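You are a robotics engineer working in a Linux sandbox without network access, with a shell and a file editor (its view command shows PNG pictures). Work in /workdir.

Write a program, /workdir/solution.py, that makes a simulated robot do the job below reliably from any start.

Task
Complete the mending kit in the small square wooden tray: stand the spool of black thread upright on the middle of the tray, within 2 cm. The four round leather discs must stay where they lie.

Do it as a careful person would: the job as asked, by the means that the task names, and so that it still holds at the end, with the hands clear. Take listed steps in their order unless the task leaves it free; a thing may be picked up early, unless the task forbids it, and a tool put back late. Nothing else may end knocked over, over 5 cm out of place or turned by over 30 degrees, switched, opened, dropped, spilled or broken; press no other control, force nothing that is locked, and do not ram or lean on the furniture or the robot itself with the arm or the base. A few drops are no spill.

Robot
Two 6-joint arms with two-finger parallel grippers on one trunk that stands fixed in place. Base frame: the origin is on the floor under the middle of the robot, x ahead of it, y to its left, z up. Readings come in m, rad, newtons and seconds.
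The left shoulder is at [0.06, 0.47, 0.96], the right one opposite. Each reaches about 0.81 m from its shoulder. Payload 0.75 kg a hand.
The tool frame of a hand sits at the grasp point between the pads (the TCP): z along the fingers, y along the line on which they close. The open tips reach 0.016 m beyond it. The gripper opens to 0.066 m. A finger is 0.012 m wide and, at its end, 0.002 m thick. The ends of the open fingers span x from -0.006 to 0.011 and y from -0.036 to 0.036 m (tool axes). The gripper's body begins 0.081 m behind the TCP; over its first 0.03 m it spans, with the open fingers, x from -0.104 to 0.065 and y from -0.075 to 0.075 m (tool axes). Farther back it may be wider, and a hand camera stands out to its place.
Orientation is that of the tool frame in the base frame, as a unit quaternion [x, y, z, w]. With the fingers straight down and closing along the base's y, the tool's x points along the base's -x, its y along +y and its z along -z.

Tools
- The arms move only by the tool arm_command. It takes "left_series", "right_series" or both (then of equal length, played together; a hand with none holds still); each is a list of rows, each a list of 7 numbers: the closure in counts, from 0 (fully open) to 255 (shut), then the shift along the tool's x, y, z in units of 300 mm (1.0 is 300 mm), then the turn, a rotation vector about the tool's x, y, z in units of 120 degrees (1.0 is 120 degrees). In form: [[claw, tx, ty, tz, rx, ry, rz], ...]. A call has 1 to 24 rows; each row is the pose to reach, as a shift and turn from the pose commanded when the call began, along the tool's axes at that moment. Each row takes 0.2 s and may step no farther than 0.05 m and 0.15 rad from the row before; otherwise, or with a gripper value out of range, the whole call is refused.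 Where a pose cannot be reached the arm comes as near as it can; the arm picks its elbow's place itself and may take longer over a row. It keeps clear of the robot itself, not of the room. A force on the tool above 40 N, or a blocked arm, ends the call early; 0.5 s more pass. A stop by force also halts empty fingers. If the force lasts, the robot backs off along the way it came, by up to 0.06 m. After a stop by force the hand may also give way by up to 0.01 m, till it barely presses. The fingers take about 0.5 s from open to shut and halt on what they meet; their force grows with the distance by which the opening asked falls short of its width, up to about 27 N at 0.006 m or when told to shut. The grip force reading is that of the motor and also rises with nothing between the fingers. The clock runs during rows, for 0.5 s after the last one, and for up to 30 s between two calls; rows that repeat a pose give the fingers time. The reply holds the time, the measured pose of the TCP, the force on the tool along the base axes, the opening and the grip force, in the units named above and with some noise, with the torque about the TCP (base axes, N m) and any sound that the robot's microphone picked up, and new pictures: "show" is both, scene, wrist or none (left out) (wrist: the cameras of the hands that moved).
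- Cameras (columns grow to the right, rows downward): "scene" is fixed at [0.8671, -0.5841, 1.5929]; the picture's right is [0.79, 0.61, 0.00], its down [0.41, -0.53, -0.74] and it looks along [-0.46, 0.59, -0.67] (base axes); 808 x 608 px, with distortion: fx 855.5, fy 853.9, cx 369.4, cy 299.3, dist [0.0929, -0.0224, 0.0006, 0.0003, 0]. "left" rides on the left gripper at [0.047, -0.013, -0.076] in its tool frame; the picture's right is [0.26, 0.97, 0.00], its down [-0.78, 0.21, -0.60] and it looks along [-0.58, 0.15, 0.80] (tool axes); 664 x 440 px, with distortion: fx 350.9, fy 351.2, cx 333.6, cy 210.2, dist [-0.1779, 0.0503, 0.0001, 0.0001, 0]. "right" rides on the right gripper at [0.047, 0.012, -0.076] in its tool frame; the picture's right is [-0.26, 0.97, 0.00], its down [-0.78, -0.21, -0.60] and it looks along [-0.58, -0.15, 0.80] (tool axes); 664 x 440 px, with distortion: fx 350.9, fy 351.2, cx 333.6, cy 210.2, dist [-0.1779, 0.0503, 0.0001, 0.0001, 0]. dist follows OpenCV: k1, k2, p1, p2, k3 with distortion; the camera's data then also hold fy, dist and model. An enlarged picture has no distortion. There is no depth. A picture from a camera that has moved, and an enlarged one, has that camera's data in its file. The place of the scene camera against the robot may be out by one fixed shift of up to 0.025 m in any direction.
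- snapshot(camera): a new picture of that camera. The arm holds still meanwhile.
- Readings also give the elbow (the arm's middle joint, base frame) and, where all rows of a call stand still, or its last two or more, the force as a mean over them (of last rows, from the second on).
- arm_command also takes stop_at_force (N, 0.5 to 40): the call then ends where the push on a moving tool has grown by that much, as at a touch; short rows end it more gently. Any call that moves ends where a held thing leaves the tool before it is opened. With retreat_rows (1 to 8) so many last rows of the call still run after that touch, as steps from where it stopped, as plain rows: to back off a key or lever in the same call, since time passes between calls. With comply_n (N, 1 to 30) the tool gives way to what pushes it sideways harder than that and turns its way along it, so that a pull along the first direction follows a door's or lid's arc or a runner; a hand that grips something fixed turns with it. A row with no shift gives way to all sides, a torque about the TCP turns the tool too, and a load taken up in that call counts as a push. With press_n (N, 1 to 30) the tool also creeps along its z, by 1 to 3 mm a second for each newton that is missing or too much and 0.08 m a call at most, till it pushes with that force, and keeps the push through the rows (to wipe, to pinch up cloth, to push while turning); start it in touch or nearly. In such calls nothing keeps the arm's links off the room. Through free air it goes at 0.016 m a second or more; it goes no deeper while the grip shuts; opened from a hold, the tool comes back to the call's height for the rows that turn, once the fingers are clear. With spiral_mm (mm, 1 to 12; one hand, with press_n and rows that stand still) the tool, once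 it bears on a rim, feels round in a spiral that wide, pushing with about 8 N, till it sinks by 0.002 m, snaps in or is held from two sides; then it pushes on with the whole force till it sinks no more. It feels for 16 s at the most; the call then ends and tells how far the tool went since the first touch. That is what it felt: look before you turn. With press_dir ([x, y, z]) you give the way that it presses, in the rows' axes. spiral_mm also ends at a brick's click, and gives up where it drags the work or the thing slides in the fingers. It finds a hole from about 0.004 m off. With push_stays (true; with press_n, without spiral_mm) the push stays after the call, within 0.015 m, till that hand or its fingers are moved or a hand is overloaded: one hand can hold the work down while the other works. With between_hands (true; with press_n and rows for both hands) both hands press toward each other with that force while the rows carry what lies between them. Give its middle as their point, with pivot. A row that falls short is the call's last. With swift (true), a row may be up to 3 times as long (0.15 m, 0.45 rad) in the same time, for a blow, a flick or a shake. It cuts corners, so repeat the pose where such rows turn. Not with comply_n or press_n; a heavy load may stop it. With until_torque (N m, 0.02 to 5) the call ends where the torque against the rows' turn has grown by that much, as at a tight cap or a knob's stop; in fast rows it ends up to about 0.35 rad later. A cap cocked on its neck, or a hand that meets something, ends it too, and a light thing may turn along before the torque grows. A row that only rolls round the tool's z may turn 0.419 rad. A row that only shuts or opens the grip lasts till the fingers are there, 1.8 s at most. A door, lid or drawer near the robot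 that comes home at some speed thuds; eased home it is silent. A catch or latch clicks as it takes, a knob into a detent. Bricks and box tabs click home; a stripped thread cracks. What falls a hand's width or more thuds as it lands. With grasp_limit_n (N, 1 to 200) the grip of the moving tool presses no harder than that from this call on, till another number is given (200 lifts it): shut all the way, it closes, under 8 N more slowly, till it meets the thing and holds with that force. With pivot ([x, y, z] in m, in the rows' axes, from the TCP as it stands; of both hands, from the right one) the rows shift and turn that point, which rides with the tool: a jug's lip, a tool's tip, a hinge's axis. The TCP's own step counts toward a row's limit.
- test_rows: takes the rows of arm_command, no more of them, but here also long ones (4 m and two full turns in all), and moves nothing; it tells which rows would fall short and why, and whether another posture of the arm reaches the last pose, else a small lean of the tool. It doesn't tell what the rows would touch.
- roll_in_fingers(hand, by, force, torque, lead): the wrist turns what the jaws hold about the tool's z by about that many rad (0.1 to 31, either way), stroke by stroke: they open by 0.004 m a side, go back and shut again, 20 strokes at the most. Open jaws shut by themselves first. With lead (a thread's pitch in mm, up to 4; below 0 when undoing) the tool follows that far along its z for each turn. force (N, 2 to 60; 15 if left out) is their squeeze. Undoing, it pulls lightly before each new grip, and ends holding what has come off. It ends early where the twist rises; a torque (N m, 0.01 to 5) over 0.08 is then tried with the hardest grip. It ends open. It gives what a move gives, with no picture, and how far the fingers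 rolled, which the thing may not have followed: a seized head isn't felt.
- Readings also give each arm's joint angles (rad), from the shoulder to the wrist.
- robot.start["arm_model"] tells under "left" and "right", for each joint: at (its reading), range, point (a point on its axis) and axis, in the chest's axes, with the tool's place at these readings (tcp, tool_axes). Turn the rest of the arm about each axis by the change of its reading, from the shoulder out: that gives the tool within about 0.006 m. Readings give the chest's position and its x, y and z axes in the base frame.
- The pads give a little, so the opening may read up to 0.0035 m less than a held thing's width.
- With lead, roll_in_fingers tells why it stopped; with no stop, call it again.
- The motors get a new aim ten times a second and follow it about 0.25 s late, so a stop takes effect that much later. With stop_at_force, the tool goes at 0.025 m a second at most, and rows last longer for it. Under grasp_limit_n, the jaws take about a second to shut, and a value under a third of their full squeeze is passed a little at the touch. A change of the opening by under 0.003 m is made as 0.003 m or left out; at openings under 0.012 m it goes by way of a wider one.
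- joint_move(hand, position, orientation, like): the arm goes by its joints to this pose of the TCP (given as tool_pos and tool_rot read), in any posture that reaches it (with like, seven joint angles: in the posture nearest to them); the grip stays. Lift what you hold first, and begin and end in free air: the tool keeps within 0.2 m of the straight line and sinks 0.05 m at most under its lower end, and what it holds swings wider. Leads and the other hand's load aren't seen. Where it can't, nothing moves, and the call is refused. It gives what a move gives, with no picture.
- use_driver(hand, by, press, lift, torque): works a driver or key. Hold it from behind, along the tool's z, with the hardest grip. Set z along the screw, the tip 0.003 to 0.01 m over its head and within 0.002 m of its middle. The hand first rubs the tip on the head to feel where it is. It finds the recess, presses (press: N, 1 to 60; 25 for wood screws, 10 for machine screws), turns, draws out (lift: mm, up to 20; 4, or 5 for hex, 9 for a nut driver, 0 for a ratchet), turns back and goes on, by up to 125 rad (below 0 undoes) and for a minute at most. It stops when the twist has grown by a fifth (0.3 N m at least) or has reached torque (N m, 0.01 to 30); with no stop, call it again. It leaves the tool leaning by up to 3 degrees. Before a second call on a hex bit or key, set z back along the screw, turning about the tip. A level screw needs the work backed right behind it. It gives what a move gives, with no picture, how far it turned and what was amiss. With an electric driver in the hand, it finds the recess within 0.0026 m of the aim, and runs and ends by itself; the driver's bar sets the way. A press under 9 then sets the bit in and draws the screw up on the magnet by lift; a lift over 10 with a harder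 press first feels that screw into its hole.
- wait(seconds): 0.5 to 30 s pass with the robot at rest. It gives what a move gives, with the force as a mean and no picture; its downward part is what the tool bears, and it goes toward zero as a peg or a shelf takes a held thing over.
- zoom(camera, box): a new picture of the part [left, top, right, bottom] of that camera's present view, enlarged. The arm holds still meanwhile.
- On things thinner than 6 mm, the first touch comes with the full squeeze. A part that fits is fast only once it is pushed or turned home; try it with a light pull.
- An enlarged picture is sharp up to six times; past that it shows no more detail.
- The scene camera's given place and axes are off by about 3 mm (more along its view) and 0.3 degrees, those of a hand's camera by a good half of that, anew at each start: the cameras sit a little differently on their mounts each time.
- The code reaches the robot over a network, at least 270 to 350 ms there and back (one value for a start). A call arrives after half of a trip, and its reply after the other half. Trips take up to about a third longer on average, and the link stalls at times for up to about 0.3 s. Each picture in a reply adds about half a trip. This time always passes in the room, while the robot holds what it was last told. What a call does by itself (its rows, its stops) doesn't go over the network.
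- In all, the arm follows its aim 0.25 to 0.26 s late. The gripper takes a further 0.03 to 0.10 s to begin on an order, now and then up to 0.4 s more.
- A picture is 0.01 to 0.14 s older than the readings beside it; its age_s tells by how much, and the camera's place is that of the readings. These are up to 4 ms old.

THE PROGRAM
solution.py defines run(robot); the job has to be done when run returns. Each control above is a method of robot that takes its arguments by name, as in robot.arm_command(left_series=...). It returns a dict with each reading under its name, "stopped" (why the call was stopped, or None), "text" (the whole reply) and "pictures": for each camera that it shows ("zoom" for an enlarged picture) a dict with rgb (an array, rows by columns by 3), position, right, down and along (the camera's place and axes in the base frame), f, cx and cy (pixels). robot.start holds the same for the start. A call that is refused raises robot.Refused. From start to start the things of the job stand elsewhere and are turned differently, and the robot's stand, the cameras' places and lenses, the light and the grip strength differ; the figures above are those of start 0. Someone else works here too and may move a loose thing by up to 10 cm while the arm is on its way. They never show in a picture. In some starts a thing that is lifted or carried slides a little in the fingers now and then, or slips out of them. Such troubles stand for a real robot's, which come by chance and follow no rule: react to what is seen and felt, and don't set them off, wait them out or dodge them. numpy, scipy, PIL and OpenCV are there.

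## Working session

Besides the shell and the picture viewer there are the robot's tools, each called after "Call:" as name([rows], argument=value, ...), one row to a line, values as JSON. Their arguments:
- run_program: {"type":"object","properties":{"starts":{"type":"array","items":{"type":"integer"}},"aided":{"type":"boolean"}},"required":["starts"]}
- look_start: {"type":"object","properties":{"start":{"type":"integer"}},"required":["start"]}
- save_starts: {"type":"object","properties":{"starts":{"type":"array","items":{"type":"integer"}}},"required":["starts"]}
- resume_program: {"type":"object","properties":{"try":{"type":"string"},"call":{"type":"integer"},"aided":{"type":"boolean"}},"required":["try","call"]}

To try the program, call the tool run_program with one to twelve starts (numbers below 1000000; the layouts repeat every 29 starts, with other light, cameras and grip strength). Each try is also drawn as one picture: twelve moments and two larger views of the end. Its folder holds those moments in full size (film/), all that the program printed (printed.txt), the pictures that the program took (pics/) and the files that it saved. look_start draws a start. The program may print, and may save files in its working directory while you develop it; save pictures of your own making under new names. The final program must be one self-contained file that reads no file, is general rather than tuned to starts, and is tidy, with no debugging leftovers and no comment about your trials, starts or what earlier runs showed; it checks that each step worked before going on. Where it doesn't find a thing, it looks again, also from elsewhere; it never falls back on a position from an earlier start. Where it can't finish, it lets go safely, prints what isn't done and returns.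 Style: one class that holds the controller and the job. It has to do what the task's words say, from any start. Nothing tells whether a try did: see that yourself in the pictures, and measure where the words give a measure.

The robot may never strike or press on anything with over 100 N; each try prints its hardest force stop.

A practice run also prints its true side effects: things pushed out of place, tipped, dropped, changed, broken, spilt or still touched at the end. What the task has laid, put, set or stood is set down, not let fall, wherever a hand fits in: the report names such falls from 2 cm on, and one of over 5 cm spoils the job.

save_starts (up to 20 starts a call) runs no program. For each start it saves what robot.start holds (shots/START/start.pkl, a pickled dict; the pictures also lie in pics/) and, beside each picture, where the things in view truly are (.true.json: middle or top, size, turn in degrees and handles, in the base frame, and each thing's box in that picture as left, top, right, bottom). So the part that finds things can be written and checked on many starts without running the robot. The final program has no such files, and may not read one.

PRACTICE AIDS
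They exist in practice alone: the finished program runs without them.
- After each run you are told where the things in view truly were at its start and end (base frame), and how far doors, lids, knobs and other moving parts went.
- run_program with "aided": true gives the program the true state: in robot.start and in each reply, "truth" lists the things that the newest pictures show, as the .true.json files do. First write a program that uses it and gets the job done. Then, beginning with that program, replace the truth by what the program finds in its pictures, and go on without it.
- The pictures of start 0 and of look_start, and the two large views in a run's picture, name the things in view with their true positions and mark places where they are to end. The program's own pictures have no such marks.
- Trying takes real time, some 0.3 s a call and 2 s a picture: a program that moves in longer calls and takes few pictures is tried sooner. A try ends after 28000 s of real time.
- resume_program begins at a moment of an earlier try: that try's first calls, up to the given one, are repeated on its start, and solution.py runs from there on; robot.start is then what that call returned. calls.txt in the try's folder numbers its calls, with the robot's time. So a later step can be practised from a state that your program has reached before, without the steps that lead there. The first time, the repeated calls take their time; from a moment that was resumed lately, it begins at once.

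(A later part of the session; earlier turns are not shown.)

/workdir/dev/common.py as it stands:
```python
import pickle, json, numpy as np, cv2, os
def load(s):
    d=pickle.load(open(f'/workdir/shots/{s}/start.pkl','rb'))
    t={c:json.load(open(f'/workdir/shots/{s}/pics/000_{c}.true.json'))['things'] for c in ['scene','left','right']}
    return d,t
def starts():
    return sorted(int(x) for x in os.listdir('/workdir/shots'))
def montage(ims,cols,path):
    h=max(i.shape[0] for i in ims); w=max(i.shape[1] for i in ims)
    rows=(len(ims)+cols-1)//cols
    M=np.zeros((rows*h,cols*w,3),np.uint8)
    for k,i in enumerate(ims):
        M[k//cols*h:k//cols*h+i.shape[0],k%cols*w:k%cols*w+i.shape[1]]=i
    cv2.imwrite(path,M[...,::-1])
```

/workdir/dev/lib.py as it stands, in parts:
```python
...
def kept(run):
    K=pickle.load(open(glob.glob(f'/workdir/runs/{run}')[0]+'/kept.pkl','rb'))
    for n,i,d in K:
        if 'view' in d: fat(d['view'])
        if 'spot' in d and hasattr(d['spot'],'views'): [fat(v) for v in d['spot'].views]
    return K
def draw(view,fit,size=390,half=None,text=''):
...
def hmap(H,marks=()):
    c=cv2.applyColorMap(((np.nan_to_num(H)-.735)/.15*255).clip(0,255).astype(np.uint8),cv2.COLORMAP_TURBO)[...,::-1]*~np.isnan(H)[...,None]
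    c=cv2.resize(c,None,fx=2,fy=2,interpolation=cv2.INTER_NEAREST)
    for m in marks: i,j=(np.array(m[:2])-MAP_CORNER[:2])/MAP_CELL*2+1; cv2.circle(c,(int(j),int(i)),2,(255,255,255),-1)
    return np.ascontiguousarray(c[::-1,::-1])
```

Call:
run_program(starts=[1,5,7,9,14,25], aided=true)

```text
start 1: the program ran to its end; ended at 220 s after 124 calls; force stops 0; side effects: none; picture: runs/011_start1/film.png
truly, at the start (base frame, m): thread spool middle [0.646, 0.152, 0.778], turned -115.0 degrees; wooden tray top [0.67, -0.166, 0.754], turned -68.0 degrees; wool needle middle [0.513, 0.074, 0.751], turned -157.0 degrees; leather disc middle [0.635, -0.15, 0.756], turned -68.0 degrees; yarn skein middle [0.596, 0.114, 0.77]; fringed eye patch middle [0.437, 0.336, 0.752], its own corners [[0.393, 0.217, 0.752], [0.568, 0.32, 0.752], [0.495, 0.446, 0.752], [0.306, 0.363, 0.752]], 100% lying open; leather disc middle [0.655, -0.201, 0.756], turned -68.0 degrees; crochet hook middle [0.58, 0.206, 0.752], turned 166.0 degrees; wooden tray middle [0.67, -0.166, 0.756], turned -68.0 degrees; leather disc middle [0.685, -0.131, 0.756], turned -68.0 degrees; leather disc middle [0.705, -0.181, 0.756], turned -68.0 degrees; banded yarn skein middle [0.676, 0.047, 0.774]
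truly, at the end (base frame, m): thread spool middle [0.676, -0.166, 0.782], turned -175.0 degrees; wooden tray top [0.67, -0.166, 0.754], turned -68.0 degrees; fringed eye patch middle [0.437, 0.336, 0.752], its own corners [[0.393, 0.217, 0.752], [0.568, 0.32, 0.752], [0.495, 0.446, 0.752], [0.306, 0.363, 0.752]], 100% lying open; fringe trim middle [0.54, 0.6, 0.764]
Starting over: the spool is no longer where it was seen

start 5: the program ran to its end; ended at 182 s after 100 calls; force stops 0; side effects: stuck needle was pushed out of place; stuck needle came off; picture: runs/011_start5/film.png
truly, at the start (base frame, m): thread spool middle [0.67, -0.134, 0.778], turned 171.0 degrees; wooden tray top [0.48, 0.073, 0.754], turned -79.0 degrees; leather disc middle [0.448, 0.094, 0.756], turned -79.0 degrees; leather disc middle [0.459, 0.041, 0.756], turned -79.0 degrees; wooden tray middle [0.48, 0.073, 0.756], turned -79.0 degrees; leather disc middle [0.501, 0.105, 0.756], turned -79.0 degrees; leather disc middle [0.512, 0.052, 0.756], turned -79.0 degrees; yarn end middle [0.488, -0.092, 0.751]; satin band middle [0.572, -0.471, 0.77], its own corners [[0.561, -0.415, 0.789], [0.557, -0.508, 0.789], [0.587, -0.517, 0.75], [0.58, -0.429, 0.789]], 26% lying open
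truly, at the end (base frame, m): thread spool middle [0.67, -0.134, 0.778], turned 171.0 degrees; wooden tray top [0.48, 0.073, 0.754], turned -79.0 degrees; satin band middle [0.572, -0.471, 0.77], its own corners [[0.561, -0.415, 0.789], [0.557, -0.508, 0.789], [0.587, -0.517, 0.75], [0.58, -0.429, 0.789]], 26% lying open; satin band middle [0.602, -0.452, 0.77], its own corners [[0.587, -0.409, 0.75], [0.589, -0.488, 0.789], [0.621, -0.493, 0.789], [0.618, -0.417, 0.789]], 29% lying open; masked display head middle [0.716, -0.562, 0.91], turned -90.0 degrees; clear lid middle [0.578, -0.304, 0.752], turned 85.0 degrees; clear box middle [0.655, -0.35, 0.79], turned 96.0 degrees
Starting over: the spool is no longer where it was seen
Starting over: the spool is no longer where it was seen
Starting over: the spool is no longer where it was seen

start 7: the program ran to its end; ended at 94 s after 54 calls; force stops 0; side effects: none; picture: runs/011_start7/film.png
truly, at the start (base frame, m): thread spool middle [0.577, 0.112, 0.778], turned -46.0 degrees; wooden tray top [0.419, -0.016, 0.754], turned 159.0 degrees; leather disc middle [0.384, -0.032, 0.756], turned 159.0 degrees; leather disc middle [0.435, -0.051, 0.756], turned 159.0 degrees; wooden tray middle [0.419, -0.016, 0.756], turned 159.0 degrees; leather disc middle [0.404, 0.019, 0.756], turned 159.0 degrees; leather disc middle [0.454, -0.001, 0.756], turned 159.0 degrees; yarn end middle [0.551, -0.074, 0.751]; banded yarn skein middle [0.613, 0.031, 0.774]; part-used yarn skein middle [0.642, -0.045, 0.769]; wool needle middle [0.639, 0.194, 0.751], turned 113.0 degrees; yarn skein middle [0.68, 0.111, 0.77]; yarn tangle middle [0.706, -0.015, 0.762]
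truly, at the end (base frame, m): thread spool middle [0.419, -0.017, 0.782], turned -20.0 degrees; wooden tray top [0.419, -0.016, 0.754], turned 159.0 degrees

start 9: the program ran to its end; ended at 93 s after 52 calls; force stops 0; side effects: none; picture: runs/011_start9/film.png
truly, at the start (base frame, m): thread spool middle [0.576, -0.216, 0.778], turned -126.0 degrees; wooden tray top [0.469, 0.069, 0.754], turned -88.0 degrees; leather disc middle [0.441, 0.095, 0.756], turned -88.0 degrees; leather disc middle [0.443, 0.041, 0.756], turned -88.0 degrees; wooden tray middle [0.469, 0.069, 0.756], turned -88.0 degrees; leather disc middle [0.495, 0.097, 0.756], turned -88.0 degrees; leather disc middle [0.497, 0.043, 0.756], turned -88.0 degrees; sewing needle middle [0.633, -0.216, 0.845], turned 130.0 degrees; yarn end middle [0.488, -0.092, 0.751]; sewing needle middle [0.635, -0.197, 0.842], turned 130.0 degrees; steel pin middle [0.643, -0.226, 0.845], turned 130.0 degrees; steel pin middle [0.646, -0.229, 0.845], turned 130.0 degrees; steel pin middle [0.649, -0.224, 0.842], turned 130.0 degrees; part-used yarn skein middle [0.572, -0.136, 0.769]; steel pin middle [0.651, -0.23, 0.84], turned 130.0 degrees; thread end middle [0.659, -0.224, 0.835]
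truly, at the end (base frame, m): thread spool middle [0.469, 0.07, 0.782], turned -86.0 degrees; wooden tray top [0.469, 0.069, 0.754], turned -88.0 degrees; satin band middle [0.572, -0.471, 0.77], its own corners [[0.561, -0.415, 0.789], [0.557, -0.508, 0.789], [0.587, -0.517, 0.75], [0.58, -0.429, 0.789]], 26% lying open; satin band middle [0.602, -0.452, 0.77], its own corners [[0.587, -0.409, 0.75], [0.589, -0.488, 0.789], [0.621, -0.493, 0.789], [0.618, -0.417, 0.789]], 29% lying open; masked display head middle [0.716, -0.562, 0.91], turned -90.0 degrees; clear lid middle [0.578, -0.304, 0.752], turned 85.0 degrees; clear box middle [0.655, -0.35, 0.79], turned 96.0 degrees

start 14: the program ran to its end; ended at 67 s after 40 calls; force stops 0; side effects: spool black tipped; spool black is still touched; picture: runs/011_start14/film.png
truly, at the start (base frame, m): thread spool middle [0.653, -0.123, 0.778], turned 134.0 degrees; wooden tray top [0.432, -0.023, 0.754], turned -70.0 degrees; yarn end middle [0.481, -0.215, 0.751]; leather disc middle [0.416, -0.058, 0.756], turned -70.0 degrees; banded yarn skein middle [0.542, -0.111, 0.774]; leather disc middle [0.397, -0.007, 0.756], turned -70.0 degrees; part-used yarn skein middle [0.571, -0.187, 0.769]; leather disc middle [0.467, -0.039, 0.756], turned -70.0 degrees; leather disc middle [0.448, 0.011, 0.756], turned -70.0 degrees; wooden tray middle [0.432, -0.023, 0.756], turned -70.0 degrees; sewing needle middle [0.66, -0.185, 0.842], turned 175.0 degrees; sewing needle middle [0.671, -0.2, 0.845], turned 175.0 degrees; steel pin middle [0.685, -0.2, 0.845], turned 175.0 degrees; steel pin middle [0.69, -0.2, 0.845], turned 175.0 degrees; yarn tangle middle [0.635, -0.157, 0.762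]; wool needle middle [0.569, 0.053, 0.751], turned 113.0 degrees
truly, at the end (base frame, m): thread spool middle [0.252, -0.175, 1.027], turned 173.0 degrees; wooden tray top [0.432, -0.023, 0.754], turned -70.0 degrees; leather disc middle [0.416, -0.058, 0.756], turned -70.0 degrees; leather disc middle [0.397, -0.007, 0.756], turned -70.0 degrees; wooden tray middle [0.432, -0.023, 0.756], turned -70.0 degrees; yarn end middle [0.481, -0.215, 0.751]; leather disc middle [0.467, -0.039, 0.756], turned -70.0 degrees; leather disc middle [0.448, 0.011, 0.756], turned -70.0 degrees; banded yarn skein middle [0.542, -0.111, 0.774]; part-used yarn skein middle [0.571, -0.187, 0.769]; sewing needle middle [0.66, -0.185, 0.842], turned 175.0 degrees
Starting over: the tray is not to be seen

start 25: the program ran to its end; ended at 65 s after 39 calls; force stops 0; side effects: spool black is still touched; picture: runs/011_start25/film.png
truly, at the start (base frame, m): thread spool middle [0.653, -0.195, 0.778], turned -32.0 degrees; wooden tray top [0.469, 0.026, 0.754], turned 51.0 degrees; leather disc middle [0.431, 0.022, 0.756], turned 51.0 degrees; leather disc middle [0.465, 0.064, 0.756], turned 51.0 degrees; wooden tray middle [0.469, 0.026, 0.756], turned 51.0 degrees; leather disc middle [0.473, -0.012, 0.756], turned 51.0 degrees; leather disc middle [0.507, 0.03, 0.756], turned 51.0 degrees; yarn end middle [0.516, -0.18, 0.751]; wool needle middle [0.604, 0.088, 0.751], turned 113.0 degrees; banded yarn skein middle [0.578, -0.075, 0.774]; yarn skein middle [0.645, 0.005, 0.77]; part-used yarn skein middle [0.606, -0.152, 0.769]; sewing needle middle [0.695, -0.15, 0.842], turned 175.0 degrees; sewing needle middle [0.707, -0.165, 0.845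], turned 175.0 degrees; steel pin middle [0.721, -0.165, 0.845], turned 175.0 degrees; steel pin middle [0.725, -0.165, 0.845], turned 175.0 degrees
truly, at the end (base frame, m): thread spool middle [0.294, -0.126, 1.033], turned -42.0 degrees; wooden tray top [0.469, 0.026, 0.754], turned 51.0 degrees; leather disc middle [0.431, 0.022, 0.756], turned 51.0 degrees; leather disc middle [0.473, -0.012, 0.756], turned 51.0 degrees; wooden tray middle [0.469, 0.026, 0.756], turned 51.0 degrees; yarn end middle [0.516, -0.18, 0.751]; leather disc middle [0.465, 0.064, 0.756], turned 51.0 degrees; leather disc middle [0.507, 0.03, 0.756], turned 51.0 degrees; banded yarn skein middle [0.578, -0.075, 0.774]; part-used yarn skein middle [0.606, -0.152, 0.769]; sewing needle middle [0.695, -0.15, 0.842], turned 175.0 degrees; yarn skein middle [0.645, 0.005, 0.77]
Starting over: the tray is not to be seen
```

```bash
cd /workdir/runs; for s in 5 14 25 1; do echo == $s; grep -v "follow\|travel level\|calibrate\|search_tray 0.[678]. 0.[678]\|foot" 011_start$s/notes.txt | cut -c1-130 | head -24; done; cd ../dev; cat > t_x.py <<'E'
from lib import *
ims=[]
K=kept('011_start5')
F=[(i,d) for n,i,d in K if n=='fit']
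for i,d in F[:3]: ims.append(draw(d['view'],d['fit'],half=150,text=str(i)))
S=[d for n,i,d in K if n=='survey']
ims.append(hmap(S[1]['heights'],[S[1]['spot'].place])[5:395,105:495])
for r in('011_start14','011_start25','011_start1'):
    K=kept(r)
    T=[(i,d) for n,i,d in K if (n=='tray' and d['fit'] is None) or (n=='fit' and d['fit'] and d['fit'].score<.42)]
    for i,d in T[:2]: ims.append(draw(d['view'],d['fit'],half=150,text=r+' '+str(i)))
    if r!='011_start14':S=[d for n,i,d in K if n=='survey']; ims.append(hmap(S[1]['heights'],[S[1]['spot'].place])[5:395,105:495])
d=[d for n,i,d in K if n=='bare'][0]; ims.append(hmap(.76+.05*d['bare']+.02*(d['scene']>=0)+.04*(d['votes'].sum(0)>1))[5:395,105:495])
montage(ims,4,'m.png')
E
python t_x.py
```

```text
== 5
2 4.1 search_tray 0.81 0.90 [0.495 0.069 0.745]
22 36.9 plan right lean 40.0 | gap 0.000 room 0.016 yaw -2 | gap 0.041 room 0.020 yaw -2
25 43.5 miss [ 2.6  3.9 66.5] seams 0.79
27 46.3 miss [ 2.3 -5.3 38.5] seams 0.86
29 49.4 score 0.20631464679627934
29 49.4 Starting over: the spool is no longer where it was seen 0.3277, 1.0591] right joints allow a turn about the tool's z of: [
35 63.3 search_tray 0.81 0.90 [0.495 0.069 0.745]
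55 95.9 plan right lean 40.0 | gap 0.000 room 0.016 yaw -2 | gap 0.043 room 0.021 yaw -1
58 102.2 miss [-0.2  3.3 67.6] seams 0.81
60 105.3 miss [ 2.9 -3.2 37.2] seams 0.85
62 108.3 score 0.20154382924814526
62 108.3 Starting over: the spool is no longer where it was seen  -0.3291, 1.06] right joints allow a turn about the tool's z of: 
68 122.1 search_tray 0.81 0.90 [0.495 0.069 0.745]
88 154.9 plan right lean 40.0 | gap 0.000 room 0.016 yaw -2 | gap 0.041 room 0.021 yaw -1
91 161.2 miss [-0.5  2.7 67.3] seams 0.83
93 164.4 miss [-0.7 -0.6 35.4] seams 0.86
95 167.5 score 0.29161544129024297
95 167.5 Starting over: the spool is no longer where it was seen ow: [0.3169, -0.3301, 1.0489] right joints allow a turn about the
== 14
2 3.7 search_tray 0.76 0.92 [ 0.429 -0.018  0.737]
22 34.5 plan right lean 50.0 | gap 0.004 room 0.017 yaw -27 | gap 0.048 room 0.018 yaw -75
25 41.2 miss [-2.1 -2.9 69. ] seams 0.75
27 44.1 miss [-4.8  0.1 34.3] seams 0.67
29 47.0 miss [ 0.7 -2.9  0.1] seams 0.68
30 49.3 grip 0.0151 26.7
31 49.3 load score 0.66 seams 0.65 [17.  -0.2 12.6] [-43.4   2.  -37.4] was [17.7 -0.  14.1] [-43.7   0.  -37. ] 0.0151
34 56.4 search_tray 0.60 0.24 [ 0.603 -0.12   0.735]
36 59.5 search_tray 0.61 0.31 [ 0.591 -0.115  0.75 ]
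38 62.6 search_tray 0.58 0.28 [ 0.572 -0.119  0.768]
40 66.6 search_tray 0.41 0.13 [0.311 0.077 0.759]
40 66.6 Starting over: the tray is not to be seen lbow: [0.085, -0.4351, 1.263] right joints allow a turn about the tool's z of: [
== 25
22 34.6 plan right lean 40.0 | gap 0.009 room 0.021 yaw 40 | gap 0.022 room 0.015 yaw -53
25 40.9 miss [-6.7  1.9 67.2] seams 0.82
27 43.8 miss [ 2.6  0.9 35.3] seams 0.84
29 46.6 miss [-1.9  2.2 -4.3] seams 0.64
30 49.1 grip 0.0123 33.2
31 49.1 load score 0.53 seams 0.70 [14.6 -2.3 11.2] [-37.9  -0.6 -42.9] was [12.9  0.  11.8] [-36.5   0.  -44.1] 0.0123
33 55.2 search_tray 0.57 0.24 [ 0.602 -0.067  0.756]
35 58.5 search_tray 0.58 0.23 [ 0.6   -0.061  0.755]
37 61.3 search_tray 0.56 0.22 [ 0.601 -0.064  0.752]
39 64.9 search_tray 0.42 0.15 [0.323 0.133 0.739]
39 64.9 Starting over: the tray is not to be seen elbow: [0.1159, -0.3841, 1.248] right joints allow a turn about the tool's z of:
== 1
12 20.3 free spot [ 0.478 -0.016  0.75 ] 0.06118823416311342
20 32.3 plan left lean 32.0 | gap 0.009 room 0.020 yaw 15 | gap 0.071 room 0.026 yaw -1
23 38.5 miss [-3.  -2.7 64.2] seams 0.89
25 41.4 score 0.37910519874507986
25 41.4 Starting over: the spool is no longer where it was seen ow: [0.0459, -0.4699, 1.2661] left joints allow a turn about the t
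41 71.7 free spot [ 0.482 -0.012  0.75 ] 0.06
49 83.8 plan left lean 32.0 | gap 0.010 room 0.018 yaw 19 | gap 0.071 room 0.026 yaw -1
52 90.0 miss [-2.6 -0.9 63.6] seams 0.89
54 92.9 miss [ 0.4  0.1 35.4] seams 0.86
56 96.0 miss [ 1.6  0.5 -2. ] seams 0.78
57 98.5 grip 0.0141 24.4
58 98.5 load score 0.33 seams 0.69 [14.3 -1.5 14.6] [-32.3   0.7 -47.3] was [14.7  0.  15.4] [-30.8  -0.  -48.3] 0.0141
60 104.3 load score 0.08 seams 0.71 [15.4 -1.4 16.1] [-32.6   0.5 -47.1] was [14.3 -1.5 14.6] [-32.3   0.7 -47.3] 0.0141
66 114.4 released [-0.4  0.1 -0.5]
92 161.1 plan right lean 32.0 | gap 0.071 room 0.024 yaw -2 | gap 0.040 room 0.017 yaw -1
95 167.4 miss [-0.4  3.5 67.7] seams 0.92
97 170.5 miss [-3.  -0.9 31.5] seams 0.87
99 173.4 miss [ 1.2 -0.5 -1.2] seams 0.81
100 175.9 grip 0.0151 24.4
101 175.9 load score 0.70 seams 0.74 [15.1  0.1 16. ] [-32.5  -0.2 -47.2] was [14.3 -0.  16.1] [-30.7   0.  -48.4] 0.0151
103 180.8 search_tray 0.36 0.25 [ 0.656 -0.172  0.753]
105 184.2 search_tray 0.42 0.20 [ 0.57  -0.3    0.753]
107 187.3 search_tray 0.53 0.87 [ 0.668 -0.163  0.759]
108 187.3 load score 0.36 seams 0.74 [14.   0.  15.7] [-31.7  -0.1 -47.7] was [15.1  0.1 16. ] [-32.5  -0.2 -47.2] 0.0151
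```

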